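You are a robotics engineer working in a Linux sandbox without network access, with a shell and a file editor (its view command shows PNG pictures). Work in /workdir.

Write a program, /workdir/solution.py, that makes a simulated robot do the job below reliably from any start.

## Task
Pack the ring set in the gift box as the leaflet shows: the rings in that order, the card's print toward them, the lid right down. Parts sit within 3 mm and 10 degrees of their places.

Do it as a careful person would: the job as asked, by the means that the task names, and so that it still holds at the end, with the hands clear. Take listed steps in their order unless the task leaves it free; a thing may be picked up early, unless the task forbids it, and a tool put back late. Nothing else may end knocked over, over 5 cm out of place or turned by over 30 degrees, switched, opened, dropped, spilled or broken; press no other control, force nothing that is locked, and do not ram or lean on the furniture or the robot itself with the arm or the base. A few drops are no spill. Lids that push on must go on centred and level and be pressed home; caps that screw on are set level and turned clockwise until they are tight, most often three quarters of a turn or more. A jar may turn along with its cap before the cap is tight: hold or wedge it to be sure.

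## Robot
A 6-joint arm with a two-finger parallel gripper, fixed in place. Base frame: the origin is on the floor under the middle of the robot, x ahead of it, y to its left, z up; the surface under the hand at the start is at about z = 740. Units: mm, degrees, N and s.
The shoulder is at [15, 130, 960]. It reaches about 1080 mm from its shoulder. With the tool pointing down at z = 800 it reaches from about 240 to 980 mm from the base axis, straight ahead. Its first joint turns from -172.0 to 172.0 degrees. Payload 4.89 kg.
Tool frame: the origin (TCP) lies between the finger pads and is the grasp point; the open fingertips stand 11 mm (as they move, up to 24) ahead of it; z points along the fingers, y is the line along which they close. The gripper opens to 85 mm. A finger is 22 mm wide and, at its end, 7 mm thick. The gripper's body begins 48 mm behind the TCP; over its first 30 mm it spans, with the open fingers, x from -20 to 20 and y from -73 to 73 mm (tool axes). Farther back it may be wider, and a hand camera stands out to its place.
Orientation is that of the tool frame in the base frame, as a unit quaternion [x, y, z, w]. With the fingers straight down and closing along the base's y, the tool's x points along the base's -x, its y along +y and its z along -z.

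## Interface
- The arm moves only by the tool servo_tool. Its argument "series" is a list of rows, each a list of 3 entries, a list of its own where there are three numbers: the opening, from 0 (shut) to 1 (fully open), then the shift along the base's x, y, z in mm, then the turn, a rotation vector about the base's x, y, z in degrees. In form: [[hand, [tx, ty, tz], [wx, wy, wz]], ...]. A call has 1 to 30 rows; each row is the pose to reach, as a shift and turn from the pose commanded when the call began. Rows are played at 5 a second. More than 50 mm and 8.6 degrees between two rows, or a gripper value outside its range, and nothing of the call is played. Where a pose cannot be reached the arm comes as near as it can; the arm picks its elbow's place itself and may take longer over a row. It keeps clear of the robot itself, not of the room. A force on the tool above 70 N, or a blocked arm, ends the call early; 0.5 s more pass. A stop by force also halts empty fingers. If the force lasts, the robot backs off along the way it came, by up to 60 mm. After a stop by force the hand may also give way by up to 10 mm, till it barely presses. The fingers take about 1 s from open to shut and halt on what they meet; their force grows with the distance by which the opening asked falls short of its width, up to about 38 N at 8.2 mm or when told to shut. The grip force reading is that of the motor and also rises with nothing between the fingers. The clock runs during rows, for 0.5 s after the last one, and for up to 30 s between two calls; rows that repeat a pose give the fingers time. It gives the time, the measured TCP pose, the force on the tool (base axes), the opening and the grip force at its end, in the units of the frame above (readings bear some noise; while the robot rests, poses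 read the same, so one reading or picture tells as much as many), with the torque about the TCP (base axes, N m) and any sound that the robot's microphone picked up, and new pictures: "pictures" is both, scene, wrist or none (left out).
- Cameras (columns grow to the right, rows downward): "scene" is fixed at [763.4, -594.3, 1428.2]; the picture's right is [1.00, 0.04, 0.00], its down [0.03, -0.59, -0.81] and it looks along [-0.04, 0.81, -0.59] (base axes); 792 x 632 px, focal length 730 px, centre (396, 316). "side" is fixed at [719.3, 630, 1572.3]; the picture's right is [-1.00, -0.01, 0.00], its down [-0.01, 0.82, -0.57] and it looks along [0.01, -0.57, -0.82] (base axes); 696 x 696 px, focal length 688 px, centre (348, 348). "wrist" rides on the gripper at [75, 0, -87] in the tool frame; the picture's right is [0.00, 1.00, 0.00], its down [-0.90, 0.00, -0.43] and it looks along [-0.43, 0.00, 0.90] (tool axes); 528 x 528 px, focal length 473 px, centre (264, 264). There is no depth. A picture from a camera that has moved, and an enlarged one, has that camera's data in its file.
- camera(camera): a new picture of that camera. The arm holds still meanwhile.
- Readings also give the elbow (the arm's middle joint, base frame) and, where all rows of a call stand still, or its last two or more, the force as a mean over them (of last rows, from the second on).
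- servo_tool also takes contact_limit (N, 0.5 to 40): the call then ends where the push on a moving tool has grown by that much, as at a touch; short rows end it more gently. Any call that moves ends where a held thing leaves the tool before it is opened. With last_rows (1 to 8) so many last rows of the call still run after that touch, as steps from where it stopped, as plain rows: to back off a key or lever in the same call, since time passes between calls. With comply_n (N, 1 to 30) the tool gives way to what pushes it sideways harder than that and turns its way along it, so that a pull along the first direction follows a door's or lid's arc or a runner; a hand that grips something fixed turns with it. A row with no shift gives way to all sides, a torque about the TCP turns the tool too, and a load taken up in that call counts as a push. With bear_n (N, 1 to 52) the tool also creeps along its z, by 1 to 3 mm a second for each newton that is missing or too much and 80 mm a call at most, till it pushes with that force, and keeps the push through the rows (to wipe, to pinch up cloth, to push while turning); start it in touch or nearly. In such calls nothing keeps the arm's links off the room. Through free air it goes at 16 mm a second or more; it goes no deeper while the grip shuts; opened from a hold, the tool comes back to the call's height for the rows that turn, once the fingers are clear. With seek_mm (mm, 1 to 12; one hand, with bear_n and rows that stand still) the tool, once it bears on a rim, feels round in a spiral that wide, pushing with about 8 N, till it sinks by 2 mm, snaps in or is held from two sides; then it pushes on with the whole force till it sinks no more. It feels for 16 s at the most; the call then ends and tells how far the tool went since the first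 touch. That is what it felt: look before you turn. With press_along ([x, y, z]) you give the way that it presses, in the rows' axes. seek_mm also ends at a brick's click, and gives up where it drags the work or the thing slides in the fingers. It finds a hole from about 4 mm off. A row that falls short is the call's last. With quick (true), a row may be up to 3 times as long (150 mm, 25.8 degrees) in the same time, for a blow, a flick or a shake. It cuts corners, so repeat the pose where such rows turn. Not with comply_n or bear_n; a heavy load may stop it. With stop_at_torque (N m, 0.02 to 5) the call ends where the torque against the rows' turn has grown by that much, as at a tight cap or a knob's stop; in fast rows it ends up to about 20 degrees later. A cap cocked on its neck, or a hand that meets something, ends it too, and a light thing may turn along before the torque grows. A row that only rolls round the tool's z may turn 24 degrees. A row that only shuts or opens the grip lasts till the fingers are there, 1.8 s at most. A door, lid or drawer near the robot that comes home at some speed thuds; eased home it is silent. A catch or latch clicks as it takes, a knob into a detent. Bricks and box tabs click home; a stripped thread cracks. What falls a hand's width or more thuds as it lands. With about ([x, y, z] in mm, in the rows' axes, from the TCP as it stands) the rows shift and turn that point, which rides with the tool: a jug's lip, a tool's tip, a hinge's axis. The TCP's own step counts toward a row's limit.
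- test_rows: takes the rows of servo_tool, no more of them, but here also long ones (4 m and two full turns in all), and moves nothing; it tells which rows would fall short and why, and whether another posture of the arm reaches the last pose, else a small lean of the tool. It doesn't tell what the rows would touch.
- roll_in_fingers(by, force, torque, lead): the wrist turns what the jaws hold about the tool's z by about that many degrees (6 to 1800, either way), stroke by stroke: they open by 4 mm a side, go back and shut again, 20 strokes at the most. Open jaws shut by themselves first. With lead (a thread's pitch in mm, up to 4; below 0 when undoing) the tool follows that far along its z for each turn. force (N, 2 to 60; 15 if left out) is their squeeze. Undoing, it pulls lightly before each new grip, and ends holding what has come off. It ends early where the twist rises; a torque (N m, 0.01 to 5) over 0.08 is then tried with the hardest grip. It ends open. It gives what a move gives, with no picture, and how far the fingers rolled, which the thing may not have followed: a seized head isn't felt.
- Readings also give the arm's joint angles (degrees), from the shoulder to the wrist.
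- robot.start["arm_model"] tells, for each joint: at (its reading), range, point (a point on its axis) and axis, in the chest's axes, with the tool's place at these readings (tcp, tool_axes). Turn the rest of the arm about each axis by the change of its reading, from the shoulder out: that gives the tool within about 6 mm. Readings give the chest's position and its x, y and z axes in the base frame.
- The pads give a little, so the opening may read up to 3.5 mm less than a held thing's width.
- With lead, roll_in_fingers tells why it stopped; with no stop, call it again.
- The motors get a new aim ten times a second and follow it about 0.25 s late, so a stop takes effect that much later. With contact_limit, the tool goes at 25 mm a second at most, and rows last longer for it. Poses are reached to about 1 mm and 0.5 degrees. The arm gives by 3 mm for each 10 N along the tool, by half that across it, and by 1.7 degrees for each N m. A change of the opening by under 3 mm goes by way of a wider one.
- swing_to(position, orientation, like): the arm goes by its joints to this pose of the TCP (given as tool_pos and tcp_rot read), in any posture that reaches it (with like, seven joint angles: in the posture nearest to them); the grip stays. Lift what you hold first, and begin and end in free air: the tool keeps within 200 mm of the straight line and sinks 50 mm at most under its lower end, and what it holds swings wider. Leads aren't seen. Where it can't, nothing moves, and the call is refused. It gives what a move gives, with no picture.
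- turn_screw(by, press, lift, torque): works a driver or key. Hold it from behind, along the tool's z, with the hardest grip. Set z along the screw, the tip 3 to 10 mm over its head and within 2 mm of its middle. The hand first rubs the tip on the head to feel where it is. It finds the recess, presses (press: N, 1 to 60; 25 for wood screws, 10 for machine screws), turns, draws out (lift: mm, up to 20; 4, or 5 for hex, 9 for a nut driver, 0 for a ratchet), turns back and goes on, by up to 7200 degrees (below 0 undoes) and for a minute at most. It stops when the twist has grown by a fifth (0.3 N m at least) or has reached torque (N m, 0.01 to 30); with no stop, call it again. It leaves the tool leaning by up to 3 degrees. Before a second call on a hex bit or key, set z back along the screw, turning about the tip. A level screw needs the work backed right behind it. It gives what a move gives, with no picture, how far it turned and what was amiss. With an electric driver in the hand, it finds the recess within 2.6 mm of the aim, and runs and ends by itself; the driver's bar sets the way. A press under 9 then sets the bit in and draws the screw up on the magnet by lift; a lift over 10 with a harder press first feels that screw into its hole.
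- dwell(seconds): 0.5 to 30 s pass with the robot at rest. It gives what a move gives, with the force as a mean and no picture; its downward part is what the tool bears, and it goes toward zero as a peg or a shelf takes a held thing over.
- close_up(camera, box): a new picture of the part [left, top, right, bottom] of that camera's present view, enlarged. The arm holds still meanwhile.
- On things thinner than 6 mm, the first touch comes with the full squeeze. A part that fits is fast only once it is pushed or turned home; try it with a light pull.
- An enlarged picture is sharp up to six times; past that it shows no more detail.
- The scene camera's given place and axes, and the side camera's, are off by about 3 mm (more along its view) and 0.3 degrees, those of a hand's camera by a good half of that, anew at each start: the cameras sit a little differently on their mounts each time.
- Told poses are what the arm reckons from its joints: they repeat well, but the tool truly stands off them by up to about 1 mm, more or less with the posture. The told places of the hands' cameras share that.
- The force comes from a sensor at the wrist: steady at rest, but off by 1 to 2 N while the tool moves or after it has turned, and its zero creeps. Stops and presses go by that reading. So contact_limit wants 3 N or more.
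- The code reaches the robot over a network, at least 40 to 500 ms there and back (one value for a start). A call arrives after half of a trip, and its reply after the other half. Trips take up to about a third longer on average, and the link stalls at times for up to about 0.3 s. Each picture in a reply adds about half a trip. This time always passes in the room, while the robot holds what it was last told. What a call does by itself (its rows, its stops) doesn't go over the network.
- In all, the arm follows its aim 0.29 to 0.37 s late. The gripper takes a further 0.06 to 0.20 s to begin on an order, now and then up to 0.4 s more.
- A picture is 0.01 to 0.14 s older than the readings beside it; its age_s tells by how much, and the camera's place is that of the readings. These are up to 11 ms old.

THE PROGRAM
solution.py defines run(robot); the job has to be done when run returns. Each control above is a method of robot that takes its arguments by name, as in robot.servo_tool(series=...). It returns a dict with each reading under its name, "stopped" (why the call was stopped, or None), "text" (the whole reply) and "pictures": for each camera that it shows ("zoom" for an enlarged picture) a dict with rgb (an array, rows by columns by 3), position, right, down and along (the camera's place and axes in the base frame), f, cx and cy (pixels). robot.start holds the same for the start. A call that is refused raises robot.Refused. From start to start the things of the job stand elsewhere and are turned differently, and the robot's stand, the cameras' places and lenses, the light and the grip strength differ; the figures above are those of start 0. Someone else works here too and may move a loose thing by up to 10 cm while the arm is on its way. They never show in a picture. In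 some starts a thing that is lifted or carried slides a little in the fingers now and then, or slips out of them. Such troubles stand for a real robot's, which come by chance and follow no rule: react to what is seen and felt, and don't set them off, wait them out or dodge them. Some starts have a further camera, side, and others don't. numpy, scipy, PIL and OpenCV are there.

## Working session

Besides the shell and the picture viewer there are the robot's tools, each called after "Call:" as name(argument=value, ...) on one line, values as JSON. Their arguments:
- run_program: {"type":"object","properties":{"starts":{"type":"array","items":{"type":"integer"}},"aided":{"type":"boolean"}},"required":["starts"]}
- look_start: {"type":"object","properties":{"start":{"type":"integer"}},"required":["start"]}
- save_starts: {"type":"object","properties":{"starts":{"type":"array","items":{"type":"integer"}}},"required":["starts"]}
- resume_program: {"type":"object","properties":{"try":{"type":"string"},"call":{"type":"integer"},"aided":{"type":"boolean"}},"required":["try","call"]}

Start 0 reads:
time: 0.0
tool_pos: [485.7, 290.5, 1092.8]
tcp_rot: [0.0, 1.0, 0.001, 0.001]
force: [0.0, 0.0, 0.0]
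wrist_torque: [0.0, 0.0, 0.0]
gripper_width: 85.2
finger_force: 0.1
joint angles: [19.2, 1.2, 0.0, 96.2, 97.5, 89.9, 19.3]
elbow: [66.1, 9.0, 1385.1]
chest position: [0.1, 0.1, 960.1]
chest axes: [[1.0, 0.0, 0.0], [0.0, 1.0, 0.0], [0.0, 0.0, 1.0]]
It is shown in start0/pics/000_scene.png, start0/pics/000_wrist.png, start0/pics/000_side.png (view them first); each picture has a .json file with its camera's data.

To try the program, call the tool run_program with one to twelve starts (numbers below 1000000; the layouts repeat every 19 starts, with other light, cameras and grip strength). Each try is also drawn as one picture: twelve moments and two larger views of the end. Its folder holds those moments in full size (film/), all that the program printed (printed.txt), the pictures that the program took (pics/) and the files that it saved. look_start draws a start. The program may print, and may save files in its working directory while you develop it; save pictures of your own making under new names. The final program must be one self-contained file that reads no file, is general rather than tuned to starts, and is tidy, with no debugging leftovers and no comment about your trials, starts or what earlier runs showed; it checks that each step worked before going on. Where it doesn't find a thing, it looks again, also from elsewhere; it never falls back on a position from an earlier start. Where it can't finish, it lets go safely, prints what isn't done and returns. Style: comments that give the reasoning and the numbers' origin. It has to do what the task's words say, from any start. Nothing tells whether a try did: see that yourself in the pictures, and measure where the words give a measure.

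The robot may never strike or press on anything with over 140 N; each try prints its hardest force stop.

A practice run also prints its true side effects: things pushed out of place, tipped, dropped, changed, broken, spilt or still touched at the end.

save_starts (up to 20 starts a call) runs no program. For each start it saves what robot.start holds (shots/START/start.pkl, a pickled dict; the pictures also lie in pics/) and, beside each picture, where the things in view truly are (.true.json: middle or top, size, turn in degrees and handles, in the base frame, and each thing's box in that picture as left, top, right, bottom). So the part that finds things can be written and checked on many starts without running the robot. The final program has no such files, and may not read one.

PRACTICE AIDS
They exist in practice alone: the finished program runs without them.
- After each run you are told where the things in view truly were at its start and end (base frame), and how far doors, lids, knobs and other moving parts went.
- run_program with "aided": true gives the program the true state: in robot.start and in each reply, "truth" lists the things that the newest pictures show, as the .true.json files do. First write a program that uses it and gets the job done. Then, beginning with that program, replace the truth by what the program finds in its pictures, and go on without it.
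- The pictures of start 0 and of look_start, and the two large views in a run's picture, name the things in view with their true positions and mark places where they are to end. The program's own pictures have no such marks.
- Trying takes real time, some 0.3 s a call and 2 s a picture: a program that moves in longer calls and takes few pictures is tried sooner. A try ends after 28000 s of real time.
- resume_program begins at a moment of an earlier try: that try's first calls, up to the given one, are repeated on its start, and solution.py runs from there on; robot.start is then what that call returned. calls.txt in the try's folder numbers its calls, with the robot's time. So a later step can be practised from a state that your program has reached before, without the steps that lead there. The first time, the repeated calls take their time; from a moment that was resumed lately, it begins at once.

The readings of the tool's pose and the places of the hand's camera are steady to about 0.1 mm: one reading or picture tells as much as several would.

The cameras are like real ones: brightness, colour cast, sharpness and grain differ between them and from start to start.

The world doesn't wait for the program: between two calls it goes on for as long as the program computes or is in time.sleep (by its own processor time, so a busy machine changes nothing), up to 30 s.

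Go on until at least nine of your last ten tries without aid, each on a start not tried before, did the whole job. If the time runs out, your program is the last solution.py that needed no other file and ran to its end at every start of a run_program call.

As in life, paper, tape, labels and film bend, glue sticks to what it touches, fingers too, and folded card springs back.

```bash
cd /workdir; ls -laR . | head -50; cat start0/pics/*.json; nproc; free -g; python3 -c "import cv2,scipy,numpy;print(cv2.__version__,scipy.__version__,numpy.__version__)"
```

```text
.:
total 16
drwxr-xr-x  4 agent agent 4096 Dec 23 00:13 .
drwxr-xr-x 22 root  root  4096 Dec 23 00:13 ..
drwxr-xr-x  2 agent agent 4096 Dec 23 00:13 pics
drwxr-xr-x  3 agent agent 4096 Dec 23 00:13 start0

./pics:
total 8
drwxr-xr-x 2 agent agent 4096 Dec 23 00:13 .
drwxr-xr-x 4 agent agent 4096 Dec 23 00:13 ..

./start0:
total 12
drwxr-xr-x 3 agent agent 4096 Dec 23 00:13 .
drwxr-xr-x 4 agent agent 4096 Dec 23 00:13 ..
drwxr-xr-x 2 agent agent 4096 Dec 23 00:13 pics

./start0/pics:
total 1804
drwxr-xr-x 2 agent agent   4096 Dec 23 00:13 .
drwxr-xr-x 3 agent agent   4096 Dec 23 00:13 ..
-rw-r--r-- 1 agent agent    195 Jan  1  1970 000_scene.json
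-rw-r--r-- 1 agent agent 790802 Jan  1  1970 000_scene.png
-rw-r--r-- 1 agent agent    194 Jan  1  1970 000_side.json
-rw-r--r-- 1 agent agent 681130 Jan  1  1970 000_side.png
-rw-r--r-- 1 agent agent    191 Jan  1  1970 000_wrist.json
-rw-r--r-- 1 agent agent 345143 Jan  1  1970 000_wrist.png
{"position": [763.4, -594.3, 1428.2], "right": [0.9991, 0.0433, 0.0], "down": [0.0255, -0.5892, -0.8076], "along": [-0.035, 0.8068, -0.5898], "f": 730.0, "cx": 396.0, "cy": 316.0, "age_s": 0.113}{"position": [719.3, 630.0, 1572.3], "right": [-0.9999, -0.0124, 0.0], "down": [-0.0102, 0.823, -0.5679], "along": [0.007, -0.5679, -0.8231], "f": 687.7, "cx": 348.0, "cy": 348.0, "age_s": 0.09}{"position": [411.2, 291.4, 1179.4], "right": [0.001, 1.0, 0.0022], "down": [0.9023, -0.002, 0.4311], "along": [0.4311, 0.0016, -0.9023], "f": 472.7, "cx": 264.0, "cy": 264.0, "age_s": 0.095}2
               total        used        free      shared  buff/cache   available
Mem:               3           0           3           0           0           3
Swap:              0           0           0
4.12.0 1.16.1 2.3.5
```

View /workdir/start0/pics/000_scene.png

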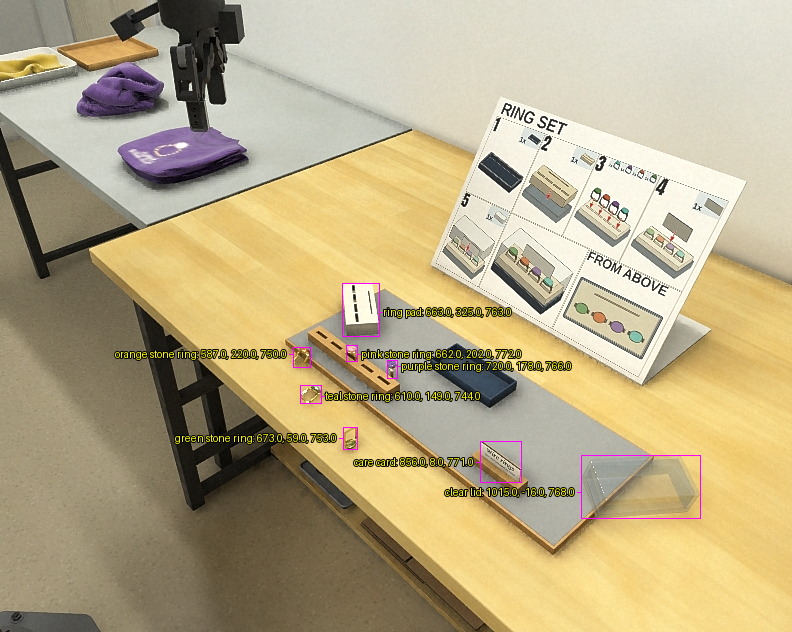

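View /workdir/start0/pics/000_wrist.png

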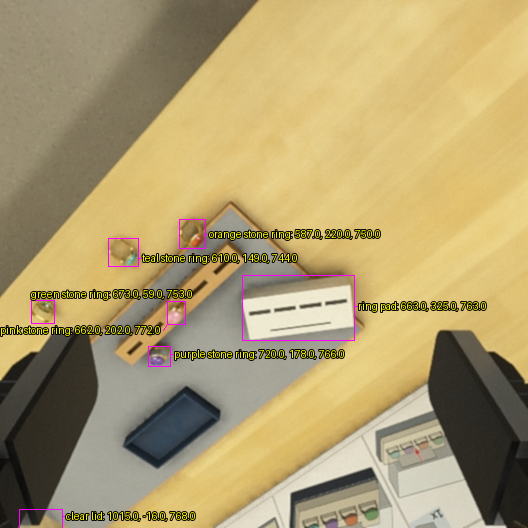

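View /workdir/start0/pics/000_side.png

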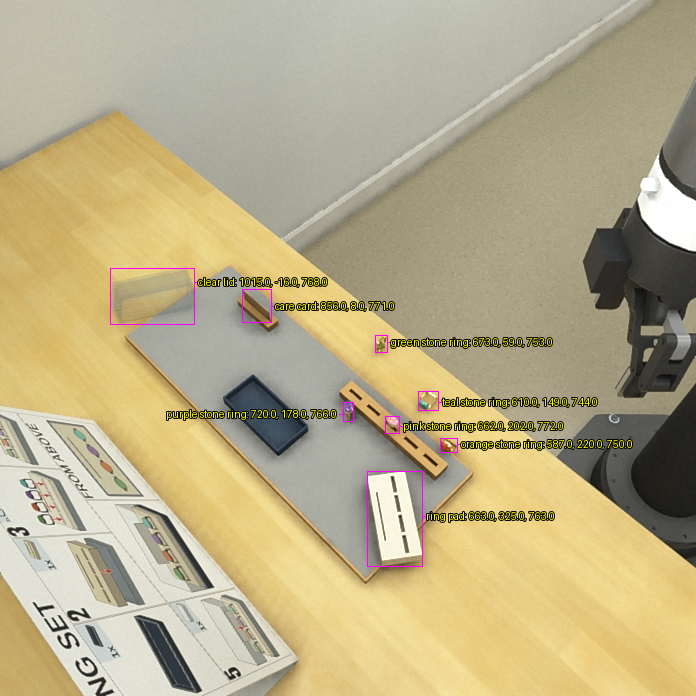

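Call:
save_starts(starts=[0,1,2,3,4,5,6,7,8,9,10,11,12,13,14,15,16,17,18])

```text
shots/0: start.pkl, pics/000_scene.true.json, pics/000_wrist.true.json, pics/000_side.true.json
shots/1: start.pkl, pics/000_scene.true.json, pics/000_wrist.true.json, pics/000_side.true.json
shots/2: start.pkl, pics/000_scene.true.json, pics/000_wrist.true.json, pics/000_side.true.json
shots/3: start.pkl, pics/000_scene.true.json, pics/000_wrist.true.json, pics/000_side.true.json
shots/4: start.pkl, pics/000_scene.true.json, pics/000_wrist.true.json, pics/000_side.true.json
shots/5: start.pkl, pics/000_scene.true.json, pics/000_wrist.true.json, pics/000_side.true.json
shots/6: start.pkl, pics/000_scene.true.json, pics/000_wrist.true.json, pics/000_side.true.json
shots/7: start.pkl, pics/000_scene.true.json, pics/000_wrist.true.json, pics/000_side.true.json
shots/8: start.pkl, pics/000_scene.true.json, pics/000_wrist.true.json, pics/000_side.true.json
shots/9: start.pkl, pics/000_scene.true.json, pics/000_wrist.true.json, pics/000_side.true.json
shots/10: start.pkl, pics/000_scene.true.json, pics/000_wrist.true.json, pics/000_side.true.json
shots/11: start.pkl, pics/000_scene.true.json, pics/000_wrist.true.json, pics/000_side.true.json
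shots/12: start.pkl, pics/000_scene.true.json, pics/000_wrist.true.json, pics/000_side.true.json
shots/13: start.pkl, pics/000_scene.true.json, pics/000_wrist.true.json, pics/000_side.true.json
shots/14: start.pkl, pics/000_scene.true.json, pics/000_wrist.true.json, pics/000_side.true.json
shots/15: start.pkl, pics/000_scene.true.json, pics/000_wrist.true.json, pics/000_side.true.json
shots/16: start.pkl, pics/000_scene.true.json, pics/000_wrist.true.json, pics/000_side.true.json
shots/17: start.pkl, pics/000_scene.true.json, pics/000_wrist.true.json, pics/000_side.true.json
shots/18: start.pkl, pics/000_scene.true.json, pics/000_wrist.true.json, pics/000_side.true.json
```

```bash
cd /workdir; ls -R shots/0; cat shots/0/pics/*scene*.true.json; python3 -c "
import pickle
d=pickle.load(open('shots/0/start.pkl','rb'))
for k,v in d.items():
    if k!='pictures': print(k,v)
for k,v in d['pictures'].items(): print(k,{a:(b if a!='rgb' else b.shape) for a,b in v.items()})
"
```

```text
shots/0:
pics
start.pkl

shots/0/pics:
000_scene.json
000_scene.png
000_scene.true.json
000_side.json
000_side.png
000_side.true.json
000_wrist.json
000_wrist.png
000_wrist.true.json
{"time_s": 0.0, "things": [{"name": "ring pad", "centre": [663.0, 325.0, 763.0], "size": [107.0, 48.0, 22.0], "yaw": -81.0, "tilt": 0, "foot_top_z": [752.0, 774.0], "box": [342, 283, 379, 336]}, {"name": "green stone ring", "centre": [673.0, 59.0, 753.0], "size": [21.0, 11.0, 27.0], "yaw": -134.0, "tilt": 173, "foot_top_z": [738.0, 768.0], "box": [343, 427, 357, 449]}, {"name": "orange stone ring", "centre": [587.0, 220.0, 750.0], "size": [21.0, 11.0, 27.0], "yaw": -40.0, "tilt": 49, "foot_top_z": [737.0, 764.0], "box": [293, 347, 310, 367]}, {"name": "purple stone ring", "centre": [720.0, 178.0, 766.0], "size": [21.0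, 11.0, 27.0], "yaw": -86.0, "tilt": 0, "foot_top_z": [752.0, 779.0], "box": [387, 360, 397, 378]}, {"name": "teal stone ring", "centre": [610.0, 149.0, 744.0], "size": [21.0, 11.0, 27.0], "yaw": -40.0, "tilt": 81, "foot_top_z": [736.0, 752.0], "box": [300, 385, 321, 403]}, {"name": "care card", "centre": [856.0, 8.0, 771.0], "size": [60.0, 1.0, 32.0], "yaw": -45.0, "tilt": 0, "foot_top_z": [755.0, 787.0], "box": [480, 441, 521, 482]}, {"name": "clear lid", "centre": [1015.0, -16.0, 768.0], "size": [114.0, 55.0, 37.0], "yaw": 11.0, "tilt": 10, "foot_top_z": [740.0, 795.0], "box": [581, 455, 700, 518]}, {"name": "pink stone ring", "centre": [662.0, 202.0, 772.0], "size": [21.0, 11.0, 27.0], "yaw": -45.0, "tilt": 0, "foot_top_z": [758.0, 785.0], "box": [346, 345, 357, 361]}]}stopped None
text time: 0.0
tool_pos: [485.7, 290.5, 1092.8]
tcp_rot: [0.0, 1.0, 0.001, 0.001]
force: [0.0, 0.0, 0.0]
wrist_torque: [0.0, 0.0, 0.0]
gripper_width: 85.2
finger_force: 0.1
joint angles: [19.2, 1.2, 0.0, 96.2, 97.5, 89.9, 19.3]
elbow: [66.1, 9.0, 1385.1]
chest position: [0.1, 0.1, 960.1]
chest axes: [[1.0, 0.0, 0.0], [0.0, 1.0, 0.0], [0.0, 0.0, 1.0]]
time 0.0
tool_pos [485.7, 290.5, 1092.8]
tcp_rot [0.0, 1.0, 0.001, 0.001]
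force [0.0, 0.0, 0.0]
wrist_torque [0.0, 0.0, 0.0]
gripper_width 85.2
finger_force 0.1
joint angles [19.2, 1.2, 0.0, 96.2, 97.5, 89.9, 19.3]
elbow [66.1, 9.0, 1385.1]
chest position [0.1, 0.1, 960.1]
chest axes [[1.0, 0.0, 0.0], [0.0, 1.0, 0.0], [0.0, 0.0, 1.0]]
arm_model {'at': [19.22, 1.16, 0.0, 96.2, 97.48, 89.93, 19.25], 'range': [[-170.0, 170.0], [-95.0, 112.0], [0.0, 0.0], [2.0, 164.0], [-66.0, 273.0], [-170.0, 170.0], [-175.0, 175.0]], 'point': [[60.0, 0.0, 0.0], [14.6, 130.3, 0.0], [14.6, 130.3, 0.0], [65.9, 9.5, 424.9], [433.0, 137.4, 374.7], [391.1, 257.3, 374.7], [485.7, 290.5, 274.9]], 'axis': [[0.0, 0.0, 1.0], [-0.3292, 0.9443, 0.0], [0.0, 0.0, 0.0], [-0.3292, 0.9443, 0.0], [0.3292, -0.9443, 0.0], [-0.9443, -0.3292, -0.002], [0.0014, 0.0018, -1.0]], 'slides': [False, False, False, False, False, False, False], 'tcp': [485.9, 290.7, 132.8], 'tool_axes': [[-1.0, 0.0006, -0.0014], [0.0006, 1.0, 0.0018], [0.0014, 0.0018, -1.0]]}
scene {'position': array([ 763.4, -594.3, 1428.2]), 'right': array([0.9991, 0.0433, 0.    ]), 'down': array([ 0.0255, -0.5892, -0.8076]), 'along': array([-0.035 ,  0.8068, -0.5898]), 'f': 730.0, 'cx': 396.0, 'cy': 316.0, 'age_s': 0.113, 'rgb': (632, 792, 3)}
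wrist {'position': array([ 411.2,  291.4, 1179.4]), 'right': array([0.001 , 1.    , 0.0022]), 'down': array([ 0.9023, -0.002 ,  0.4311]), 'along': array([ 0.4311,  0.0016, -0.9023]), 'f': 472.7, 'cx': 264.0, 'cy': 264.0, 'age_s': 0.095, 'rgb': (528, 528, 3)}
side {'position': array([ 719.3,  630. , 1572.3]), 'right': array([-0.9999, -0.0124,  0.    ]), 'down': array([-0.0102,  0.823 , -0.5679]), 'along': array([ 0.007 , -0.5679, -0.8231]), 'f': 687.7, 'cx': 348.0, 'cy': 348.0, 'age_s': 0.09, 'rgb': (696, 696, 3)}
```

```bash
cd /workdir; cat > dump.py <<'E'
import pickle,json,glob,sys
import numpy as np,cv2
for s in range(19):
    d=pickle.load(open(f'shots/{s}/start.pkl','rb'))
    print('==',s,d['tool_pos'],d['tcp_rot'],d['chest position'],d['joint angles'],[(k,v['position'].tolist(),v['f'],v['rgb'].shape) for k,v in d['pictures'].items()])
    T={}
    for f in glob.glob(f'shots/{s}/pics/*.true.json'):
        for t in json.load(open(f))['things']: T[t['name']]=t
    for n in sorted(T):
        t=T[n]; print('  ',n,{k:v for k,v in t.items() if k not in('name','box')}.values())
E
python3 dump.py | sed 's/dict_values//; s/\.0//g'
python3 -c "
import cv2,numpy as np
for k in range(5):
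    ims=[cv2.resize(cv2.imread(f'shots/{s%19}/pics/000_scene.png'),(792,632)) for s in range(4*k+1,4*k+5)]
    cv2.imwrite(f'/tmp/m{k}.png',np.vstack([np.hstack(ims[:2]),np.hstack(ims[2:])]))
"
```

```text
== 0 [485.7, 290.5, 1092.8] [0, 1, 001, 001] [0.1, 0.1, 960.1] [19.2, 1.2, 0, 96.2, 97.5, 89.9, 19.3] [('scene', [763.4, -594.3, 1428.2], 730, (632, 792, 3)), ('wrist', [411.2, 291.4, 1179.4], 472.7, (528, 528, 3)), ('side', [719.3, 630, 1572.3], 687.7, (696, 696, 3))]
   care card ([[856, 8, 771], [60, 1, 32], -45, 0, [755, 787]])
   clear lid ([[1015, -16, 768], [114, 55, 37], 11, 10, [740, 795]])
   green stone ring ([[673, 59, 753], [21, 11, 27], -134, 173, [738, 768]])
   orange stone ring ([[587, 220, 750], [21, 11, 27], -40, 49, [737, 764]])
   pink stone ring ([[662, 202, 772], [21, 11, 27], -45, 0, [758, 785]])
   purple stone ring ([[720, 178, 766], [21, 11, 27], -86, 0, [752, 779]])
   ring pad ([[663, 325, 763], [107, 48, 22], -81, 0, [752, 774]])
   teal stone ring ([[610, 149, 744], [21, 11, 27], -40, 81, [736, 752]])
== 1 [439, -77.4, 1065.7] [-002, 1, -001, -001] [0.1, 0, 959.9] [-31.8, -17, 0, 115.6, 98.6, 90.1, -31.9] [('scene', [962.9, -364.7, 1555.4], 744.9, (632, 792, 3)), ('wrist', [364.1, -78.3, 1152.6], 472.7, (528, 528, 3)), ('side', [145.3, 166.2, 1555.4], 864.2, (696, 696, 3))]
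   care card ([[786, -63, 771], [60, 1, 32], -45, 0, [755, 787]])
   clear lid ([[913, 57, 769], [114, 55, 37], -89, 10, [740, 798]])
   green stone ring ([[586, 29, 744], [21, 11, 27], -166, 81, [736, 752]])
   orange stone ring ([[550, 140, 766], [21, 11, 27], 122, 0, [752, 779]])
   pink stone ring ([[591, 132, 772], [21, 11, 27], -45, 0, [758, 785]])
   purple stone ring ([[592, 68, 754], [21, 11, 27], -98, 4, [740, 768]])
   ring pad ([[660, 0, 760], [107, 48, 22], -40, 21, [740, 781]])
   teal stone ring ([[546, 273, 744], [21, 11, 27], 65, 81, [736, 752]])
== 2 [304.2, 349.1, 1010.4] [0, 1, 0, 0] [0.1, -0.1, 960.1] [36.7, -9, 0, 117.9, 108.9, 90, 36.6] [('scene', [708, -807.8, 1816.8], 868.2, (632, 792, 3)), ('wrist', [229.1, 348.4, 1097.2], 472.7, (528, 528, 3)), ('side', [1298.9, -106, 1574.7], 629, (696, 696, 3))]
   care card ([[927, -63, 771], [60, 1, 32], -45, 0, [755, 787]])
   clear lid ([[1037, -31, 770], [114, 55, 37], 59, 0, [752, 789]])
   green stone ring ([[690, 30, 744], [21, 11, 27], 62, 81, [736, 752]])
   orange stone ring ([[656, 116, 744], [21, 11, 27], 81, 81, [736, 752]])
   purple stone ring ([[700, 5, 744], [21, 11, 27], -25, 81, [736, 752]])
   ring pad ([[765, 256, 763], [107, 48, 22], 145, 0, [752, 774]])
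   teal stone ring ([[677, 59, 754], [21, 11, 27], -99, 0, [740, 767]])
== 3 [509.7, 233.1, 1004.5] [0, 1, 0, 0] [0.1, -0.1, 960.1] [12.1, 2.9, 0, 107.7, 110.6, 90, 12.1] [('scene', [770.9, -452.6, 1600.2], 702.4, (632, 792, 3)), ('wrist', [435.1, 232.5, 1091.3], 472.7, (528, 528, 3)), ('side', [489.6, -986.7, 1514.6], 939, (696, 696, 3))]
   blue gift box ([[796, 4, 760], [114, 55, 16], -45, 0, [752, 768]])
   care card ([[821, -169, 771], [60, 1, 32], -45, 0, [755, 787]])
   clear lid ([[901, -59, 770], [114, 55, 37], -141, 0, [752, 789]])
   green stone ring ([[617, -7, 766], [21, 11, 27], 148, 0, [752, 779]])
   orange stone ring ([[537, 75, 766], [21, 11, 27], 116, 0, [752, 779]])
   pink stone ring ([[626, 25, 772], [21, 11, 27], -45, 0, [758, 785]])
   purple stone ring ([[668, -97, 754], [21, 11, 27], 165, 0, [740, 767]])
   ring packing board ([[768, -24, 754], [500, 200, 28], -45, 0, [740, 768]])
   ring pad ([[699, 185, 763], [107, 48, 22], 5, 0, [752, 774]])
   teal stone ring ([[590, 16, 766], [21, 11, 27], 11, 0, [752, 779]])
== 4 [481.9, -73.7, 1066.8] [-002, 1, 0, 001] [-0.1, 0.1, 959.8] [-28.1, -10.8, 0, 110.9, 100.1, 90, -28.3] [('scene', [916.2, -561.1, 1397.6], 836.6, (632, 792, 3)), ('wrist', [406, -73.7, 1153.6], 472.7, (528, 528, 3)), ('side', [-289.8, 430.3, 1592.3], 956.1, (696, 696, 3))]
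   care card ([[786, -63, 771], [60, 1, 32], -45, 0, [755, 787]])
   clear lid ([[878, -6, 770], [114, 55, 37], -45, 0, [752, 789]])
   green stone ring ([[687, 158, 766], [21, 11, 27], -65, 0, [752, 779]])
   orange stone ring ([[581, 204, 766], [21, 11, 27], 149, 0, [752, 779]])
   pink stone ring ([[591, 132, 772], [21, 11, 27], -45, 0, [758, 785]])
   purple stone ring ([[637, 116, 766], [21, 11, 27], -15, 0, [752, 779]])
   ring packing board ([[733, 82, 754], [500, 200, 28], -45, 0, [740, 768]])
   ring pad ([[448, 215, 757], [107, 48, 22], -22, 7, [740, 775]])
   teal stone ring ([[549, 279, 754], [21, 11, 27], 120, 0, [740, 767]])
== 5 [373.7, 505.8, 1043.1] [0, 1, 0, 0] [-0, -0.1, 960.1] [45.2, 13.3, 0, 89.7, 103, 90, 45.2] [('scene', [808.8, -562, 1944.4], 868.2, (632, 792, 3)), ('wrist', [298.8, 506.3, 1130], 472.7, (528, 528, 3)), ('side', [1388.7, 70.2, 1438.9], 704.8, (696, 696, 3))]
   care card ([[821, -28, 771], [60, 1, 32], -45, 0, [755, 787]])
   clear lid ([[999, 39, 769], [114, 55, 37], 51, 11, [740, 798]])
   green stone ring ([[689, 174, 766], [21, 11, 27], 86, 0, [752, 779]])
   orange stone ring ([[621, 236, 766], [21, 11, 27], 177, 0, [752, 779]])
   purple stone ring ([[665, 51, 754], [21, 11, 27], 102, 0, [740, 767]])
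   ring pad ([[742, 326, 758], [107, 48, 22], 153, 11, [740, 776]])
   teal stone ring ([[535, 115, 744], [21, 11, 27], -18, 81, [736, 752]])
== 6 [509.8, 116.6, 1082.3] [0, 1, 0, 0] [-0.1, -0.1, 960.1] [-2.2, -5.8, 0, 104.4, 98.6, 90, -2.2] [('scene', [756.1, -535.5, 1493.6], 707.2, (632, 792, 3)), ('wrist', [434.3, 116.8, 1169], 472.7, (528, 528, 3)), ('side', [197, 512.1, 1404.6], 661.1, (696, 696, 3))]
   care card ([[856, -63, 771], [60, 1, 32], -45, 0, [755, 787]])
   clear lid ([[970, 78, 768], [114, 55, 37], 54, 10, [740, 797]])
   green stone ring ([[664, 193, 766], [21, 11, 27], 0, 0, [752, 779]])
   orange stone ring ([[592, 230, 751], [21, 11, 27], 26, 52, [736, 766]])
   pink stone ring ([[662, 132, 772], [21, 11, 27], -45, 0, [758, 785]])
   purple stone ring ([[711, 134, 766], [21, 11, 27], 53, 0, [752, 779]])
   ring packing board ([[803, 82, 754], [500, 200, 28], -45, 0, [740, 768]])
   ring pad ([[741, 18, 763], [107, 48, 22], 33, 0, [752, 774]])
   teal stone ring ([[576, 134, 744], [21, 11, 27], -49, 81, [736, 752]])
== 7 [433.3, -90.4, 1049.9] [001, 1, 0, 0] [-0.1, 0.1, 960] [-34, -17.1, 0, 118, 100.9, 90, -33.9] [('scene', [181.2, 100.6, 1573.2], 731.9, (632, 792, 3)), ('wrist', [359, -89.9, 1136.4], 472.7, (528, 528, 3)), ('side', [755.2, -528.1, 1573.2], 627.5, (696, 696, 3))]
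   care card ([[856, -134, 771], [60, 1, 32], -45, 0, [755, 787]])
   clear lid ([[945, -28, 770], [114, 55, 37], 137, 0, [752, 789]])
   green stone ring ([[606, 22, 754], [21, 11, 27], -95, 0, [740, 767]])
   orange stone ring ([[527, 164, 744], [21, 11, 27], -39, 81, [736, 752]])
   pink stone ring ([[662, 61, 772], [21, 11, 27], -45, 0, [758, 785]])
   purple stone ring ([[630, -12, 744], [21, 11, 27], -49, 81, [736, 752]])
   ring pad ([[795, -30, 763], [107, 48, 22], 136, 0, [752, 774]])
   teal stone ring ([[521, 98, 754], [21, 11, 27], -116, 0, [740, 767]])
== 8 [558.8, -45.4, 1053.1] [0, 1, 0, 0] [-0, -0.1, 960] [-20.7, 0.1, 0, 103.1, 103.3, 90, -20.7] [('scene', [652.8, -641.1, 1488.2], 684.5, (632, 792, 3)), ('wrist', [484.2, -45.2, 1140.1], 472.7, (528, 528, 3)), ('side', [299.8, 634.3, 1418], 611.8, (696, 696, 3))]
   blue gift box ([[725, 75, 760], [114, 55, 16], -45, 0, [752, 768]])
   care card ([[750, -98, 771], [60, 1, 32], -45, 0, [755, 787]])
   clear lid ([[832, -5, 770], [114, 55, 37], -172, 0, [752, 789]])
   green stone ring ([[474, -3, 744], [21, 11, 27], 163, 79, [734, 753]])
   orange stone ring ([[420, 99, 744], [21, 11, 27], -147, 81, [736, 752]])
   pink stone ring ([[556, 96, 772], [21, 11, 27], -45, 0, [758, 785]])
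   purple stone ring ([[600, 107, 766], [21, 11, 27], 8, 0, [752, 779]])
   ring packing board ([[697, 47, 754], [500, 200, 28], -45, 0, [740, 768]])
   ring pad ([[585, 210, 763], [107, 48, 22], -125, 0, [752, 774]])
   teal stone ring ([[472, 165, 766], [21, 11, 27], 28, 0, [752, 779]])
== 9 [500, -204.2, 1043] [001, 1, 0, 0] [-0.1, -0, 960.1] [-40.9, -1.8, 0, 106.5, 104.8, 90, -40.9] [('scene', [125.9, 401.8, 1435.9], 718.1, (632, 792, 3)), ('wrist', [425.6, -204.6, 1129.6], 472.7, (528, 528, 3)), ('side', [701.9, -586.7, 1435.9], 869, (696, 696, 3))]
   care card ([[715, -63, 771], [60, 1, 32], -45, 0, [755, 787]])
   clear lid ([[849, -41, 770], [114, 55, 37], 75, 0, [752, 789]])
   green stone ring ([[486, 30, 754], [21, 11, 27], -140, 0, [740, 767]])
   orange stone ring ([[403, 162, 744], [21, 11, 27], 49, 81, [736, 752]])
   pink stone ring ([[520, 132, 772], [21, 11, 27], -45, 0, [758, 785]])
   purple stone ring ([[532, 78, 766], [21, 11, 27], -134, 0, [752, 779]])
   ring packing board ([[662, 82, 754], [500, 200, 28], -45, 0, [740, 768]])
   ring pad ([[654, 238, 762], [107, 48, 22], -144, 12, [740, 785]])
   teal stone ring ([[525, 201, 766], [21, 11, 27], -60, 0, [752, 779]])
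== 10 [379.6, 246.6, 1049] [0, 1, 001, 0] [0, 0.1, 960] [18.2, -14, 0, 116, 101.9, 89.9, 18.2] [('scene', [927.4, -438.7, 1651.6], 745.5, (632, 792, 3)), ('wrist', [304.7, 246.4, 1135.9], 472.7, (528, 528, 3)), ('side', [708.8, 794.7, 1932.3], 886.6, (696, 696, 3))]
   care card ([[856, -134, 771], [60, 1, 32], -45, 0, [755, 787]])
   clear lid ([[1037, -71, 768], [114, 55, 37], 157, 11, [740, 796]])
   green stone ring ([[660, 22, 766], [21, 11, 27], -77, 0, [752, 779]])
   orange stone ring ([[673, 107, 766], [21, 11, 27], 68, 0, [752, 779]])
   pink stone ring ([[662, 61, 772], [21, 11, 27], -45, 0, [758, 785]])
   purple stone ring ([[756, -12, 766], [21, 11, 27], 77, 0, [752, 779]])
   ring pad ([[708, 228, 763], [107, 48, 22], -52, 0, [752, 774]])
   teal stone ring ([[641, 144, 766], [21, 11, 27], 117, 0, [752, 779]])
== 11 [514.7, 220.2, 1008.5] [0, 1, 0, 0] [0.1, 0.1, 960.2] [10.4, 2.5, 0, 107.5, 110, 90, 10.4] [('scene', [649.8, -613, 1405], 780.9, (632, 792, 3)), ('wrist', [439.8, 220.7, 1095.1], 472.7, (528, 528, 3)), ('side', [-457.3, 585.6, 1846.9], 956.1, (696, 696, 3))]
   blue gift box ([[796, 75, 760], [114, 55, 16], -45, 0, [752, 768]])
   care card ([[821, -98, 771], [60, 1, 32], -45, 0, [755, 787]])
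   clear lid ([[918, 10, 770], [114, 55, 37], 140, 0, [752, 789]])
   green stone ring ([[556, 53, 754], [21, 11, 27], -9, 0, [740, 767]])
   orange stone ring ([[547, 238, 744], [21, 11, 27], -63, 81, [736, 752]])
   pink stone ring ([[626, 96, 772], [21, 11, 27], -45, 0, [758, 785]])
   purple stone ring ([[618, 58, 766], [21, 11, 27], 175, 0, [752, 779]])
   ring packing board ([[768, 47, 754], [500, 200, 28], -45, 0, [740, 768]])
   ring pad ([[650, 269, 763], [107, 48, 22], 77, 0, [752, 774]])
   teal stone ring ([[569, 108, 766], [21, 11, 27], 148, 0, [752, 779]])
== 12 [549.4, 112.8, 1096.5] [0, 1, 0, 0] [0, 0, 960] [-2.5, -0.7, 0, 97.5, 96.8, 90, -2.5] [('scene', [965.1, -545.2, 1456.1], 789.3, (632, 792, 3)), ('wrist', [474.6, 112, 1183], 472.7, (528, 528, 3)), ('side', [49.6, 417.6, 1381.2], 654.9, (696, 696, 3))]
   blue gift box ([[725, 75, 760], [114, 55, 16], -45, 0, [752, 768]])
   care card ([[750, -98, 771], [60, 1, 32], -45, 0, [755, 787]])
   clear lid ([[903, 12, 767], [114, 55, 37], -11, 9, [740, 794]])
   green stone ring ([[641, 130, 766], [21, 11, 27], -12, 0, [752, 779]])
   orange stone ring ([[437, 170, 754], [21, 11, 27], 164, 0, [740, 767]])
   pink stone ring ([[556, 96, 772], [21, 11, 27], -45, 0, [758, 785]])
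   purple stone ring ([[510, -23, 744], [21, 11, 27], -77, 81, [736, 752]])
   ring packing board ([[697, 47, 754], [500, 200, 28], -45, 0, [740, 768]])
   ring pad ([[586, 265, 763], [107, 48, 22], 78, 0, [752, 774]])
   teal stone ring ([[510, 49, 744], [21, 11, 27], -174, 81, [736, 752]])
== 13 [515.6, -7.6, 997] [0, 1, 001, -001] [-0.1, 0.2, 959.8] [-18.1, -3.8, 0, 115.5, 111.6, 90, -18.1] [('scene', [732.6, -516.1, 1511], 756.7, (632, 792, 3)), ('wrist', [440.2, -7, 1083.7], 472.7, (528, 528, 3)), ('side', [150.5, 199.1, 1511], 832.9, (696, 696, 3))]
   blue gift box ([[761, 110, 760], [114, 55, 16], -45, 0, [752, 768]])
   care card ([[786, -63, 771], [60, 1, 32], -45, 0, [755, 787]])
   clear lid ([[904, -5, 770], [114, 55, 37], -50, 0, [752, 789]])
   green stone ring ([[654, 49, 766], [21, 11, 27], -172, 0, [752, 779]])
   orange stone ring ([[537, 141, 766], [21, 11, 27], -172, 0, [752, 779]])
   pink stone ring ([[591, 132, 772], [21, 11, 27], -45, 0, [758, 785]])
   purple stone ring ([[541, 42, 754], [21, 11, 27], 58, 0, [740, 767]])
   ring packing board ([[733, 82, 754], [500, 200, 28], -45, 0, [740, 768]])
   ring pad ([[672, 303, 761], [107, 48, 22], 83, 10, [740, 782]])
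   teal stone ring ([[571, 209, 766], [21, 11, 27], -169, 0, [752, 779]])
== 14 [524.3, 198.9, 1015.3] [0, 1, 0, 0] [-0, -0.1, 960.1] [7.8, 2.1, 0, 106.8, 109, 90, 7.8] [('scene', [702.9, -576.3, 1605.6], 739.1, (632, 792, 3)), ('wrist', [449.7, 199, 1102.1], 472.7, (528, 528, 3)), ('side', [1196.8, -63.8, 1605.6], 675.6, (696, 696, 3))]
   blue gift box ([[796, 4, 760], [114, 55, 16], -45, 0, [752, 768]])
   care card ([[821, -169, 771], [60, 1, 32], -45, 0, [755, 787]])
   clear lid ([[983, -159, 769], [114, 55, 37], -152, 13, [740, 798]])
   green stone ring ([[610, -70, 754], [21, 11, 27], 81, 0, [740, 767]])
   orange stone ring ([[532, 38, 744], [21, 11, 27], 121, 81, [736, 752]])
   pink stone ring ([[626, 25, 772], [21, 11, 27], -45, 0, [758, 785]])
   purple stone ring ([[657, -161, 744], [21, 11, 27], 150, 81, [736, 752]])
   ring packing board ([[768, -24, 754], [500, 200, 28], -45, 0, [740, 768]])
   ring pad ([[665, 208, 763], [107, 48, 22], -171, 0, [752, 774]])
   teal stone ring ([[673, 102, 766], [21, 11, 27], -172, 0, [752, 779]])
== 15 [546.7, -328.2, 1003.7] [0, 1, 0, 0] [-0, -0.1, 959.9] [-47.2, 13.7, 0, 95.2, 109, 90, -47.2] [('scene', [904, -539.8, 1450.4], 781.9, (632, 792, 3)), ('wrist', [470.9, -328.1, 1090.6], 472.7, (528, 528, 3)), ('side', [171.8, 330.5, 1568.1], 826, (696, 696, 3))]
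   care card ([[750, -98, 771], [60, 1, 32], -45, 0, [755, 787]])
   clear lid ([[807, -29, 770], [114, 55, 37], 80, 0, [752, 789]])
   green stone ring ([[596, 87, 766], [21, 11, 27], -87, 0, [752, 779]])
   orange stone ring ([[449, 204, 754], [21, 11, 27], 179, 0, [740, 767]])
   purple stone ring ([[553, -18, 744], [21, 11, 27], -180, 81, [736, 752]])
   ring pad ([[626, 249, 763], [107, 48, 22], 153, 0, [752, 774]])
   teal stone ring ([[486, 128, 766], [21, 11, 27], -9, 0, [752, 779]])
== 16 [534.6, 18.9, 1061.7] [0, 1, 0, 0] [-0.1, 0.1, 960.1] [-14.1, -3.8, 0, 105.6, 101.8, 90, -14.1] [('scene', [764.4, -360.3, 1622.2], 743.6, (632, 792, 3)), ('wrist', [460.2, 18.5, 1148.6], 472.7, (528, 528, 3)), ('side', [1065, 395, 1622.2], 768.6, (696, 696, 3))]
   blue gift box ([[796, 146, 760], [114, 55, 16], -45, 0, [752, 768]])
   care card ([[821, -28, 771], [60, 1, 32], -45, 0, [755, 787]])
   clear lid ([[863, 40, 770], [114, 55, 37], -148, 0, [752, 789]])
   green stone ring ([[633, 40, 754], [21, 11, 27], 165, 0, [740, 767]])
   orange stone ring ([[534, 189, 744], [21, 11, 27], 122, 81, [736, 752]])
   pink stone ring ([[626, 167, 772], [21, 11, 27], -45, 0, [758, 785]])
   purple stone ring ([[704, 77, 766], [21, 11, 27], 149, 0, [752, 779]])
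   ring packing board ([[768, 117, 754], [500, 200, 28], -45, 0, [740, 768]])
   ring pad ([[499, 249, 758], [107, 48, 22], 15, 9, [740, 776]])
   teal stone ring ([[568, 141, 744], [21, 11, 27], -62, 81, [736, 752]])
== 17 [388.5, 325.8, 1077.3] [-001, 1, 0, -001] [0.1, 0.1, 960.2] [27.9, -5.9, 0, 105.2, 99.2, 90, 27.9] [('scene', [921.3, -567.3, 1329.9], 792.2, (632, 792, 3)), ('wrist', [312.6, 326, 1164.3], 472.7, (528, 528, 3)), ('side', [-137.6, 312, 1329.9], 936.3, (696, 696, 3))]
   care card ([[786, -63, 771], [60, 1, 32], -45, 0, [755, 787]])
   clear lid ([[863, 33, 770], [114, 55, 37], -108, 0, [752, 789]])
   green stone ring ([[642, 140, 766], [21, 11, 27], 49, 0, [752, 779]])
   orange stone ring ([[447, 111, 744], [21, 11, 27], 79, 81, [736, 752]])
   pink stone ring ([[591, 132, 772], [21, 11, 27], -45, 0, [758, 785]])
   purple stone ring ([[546, 48, 744], [21, 11, 27], 24, 81, [736, 752]])
   ring pad ([[623, 271, 763], [107, 48, 22], -132, 0, [752, 774]])
   teal stone ring ([[509, 256, 744], [21, 11, 27], 117, 81, [736, 752]])
== 18 [528.4, 241.7, 1032.9] [003, 1, 002, 001] [-0.1, 0.1, 960] [12.5, 4.4, 0, 101.8, 106.3, 89.8, 12.8] [('scene', [796.5, -808.9, 1851.9], 868.2, (632, 792, 3)), ('wrist', [452.6, 241.9, 1119.6], 472.7, (528, 528, 3)), ('side', [149.5, -135.9, 1582.2], 865.3, (696, 696, 3))]
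   care card ([[786, -204, 771], [60, 1, 32], -45, 0, [755, 787]])
   clear lid ([[965, -156, 769], [114, 55, 37], -157, 10, [740, 798]])
   green stone ring ([[684, -71, 766], [21, 11, 27], 104, 0, [752, 779]])
   orange stone ring ([[520, 74, 766], [21, 11, 27], 127, 0, [752, 779]])
   pink stone ring ([[591, -10, 772], [21, 11, 27], -45, 0, [758, 785]])
   purple stone ring ([[615, -123, 754], [21, 11, 27], -6, 0, [740, 767]])
   ring pad ([[576, 166, 759], [107, 48, 22], -114, 12, [740, 778]])
   teal stone ring ([[559, 59, 766], [21, 11, 27], 139, 0, [752, 779]])
```

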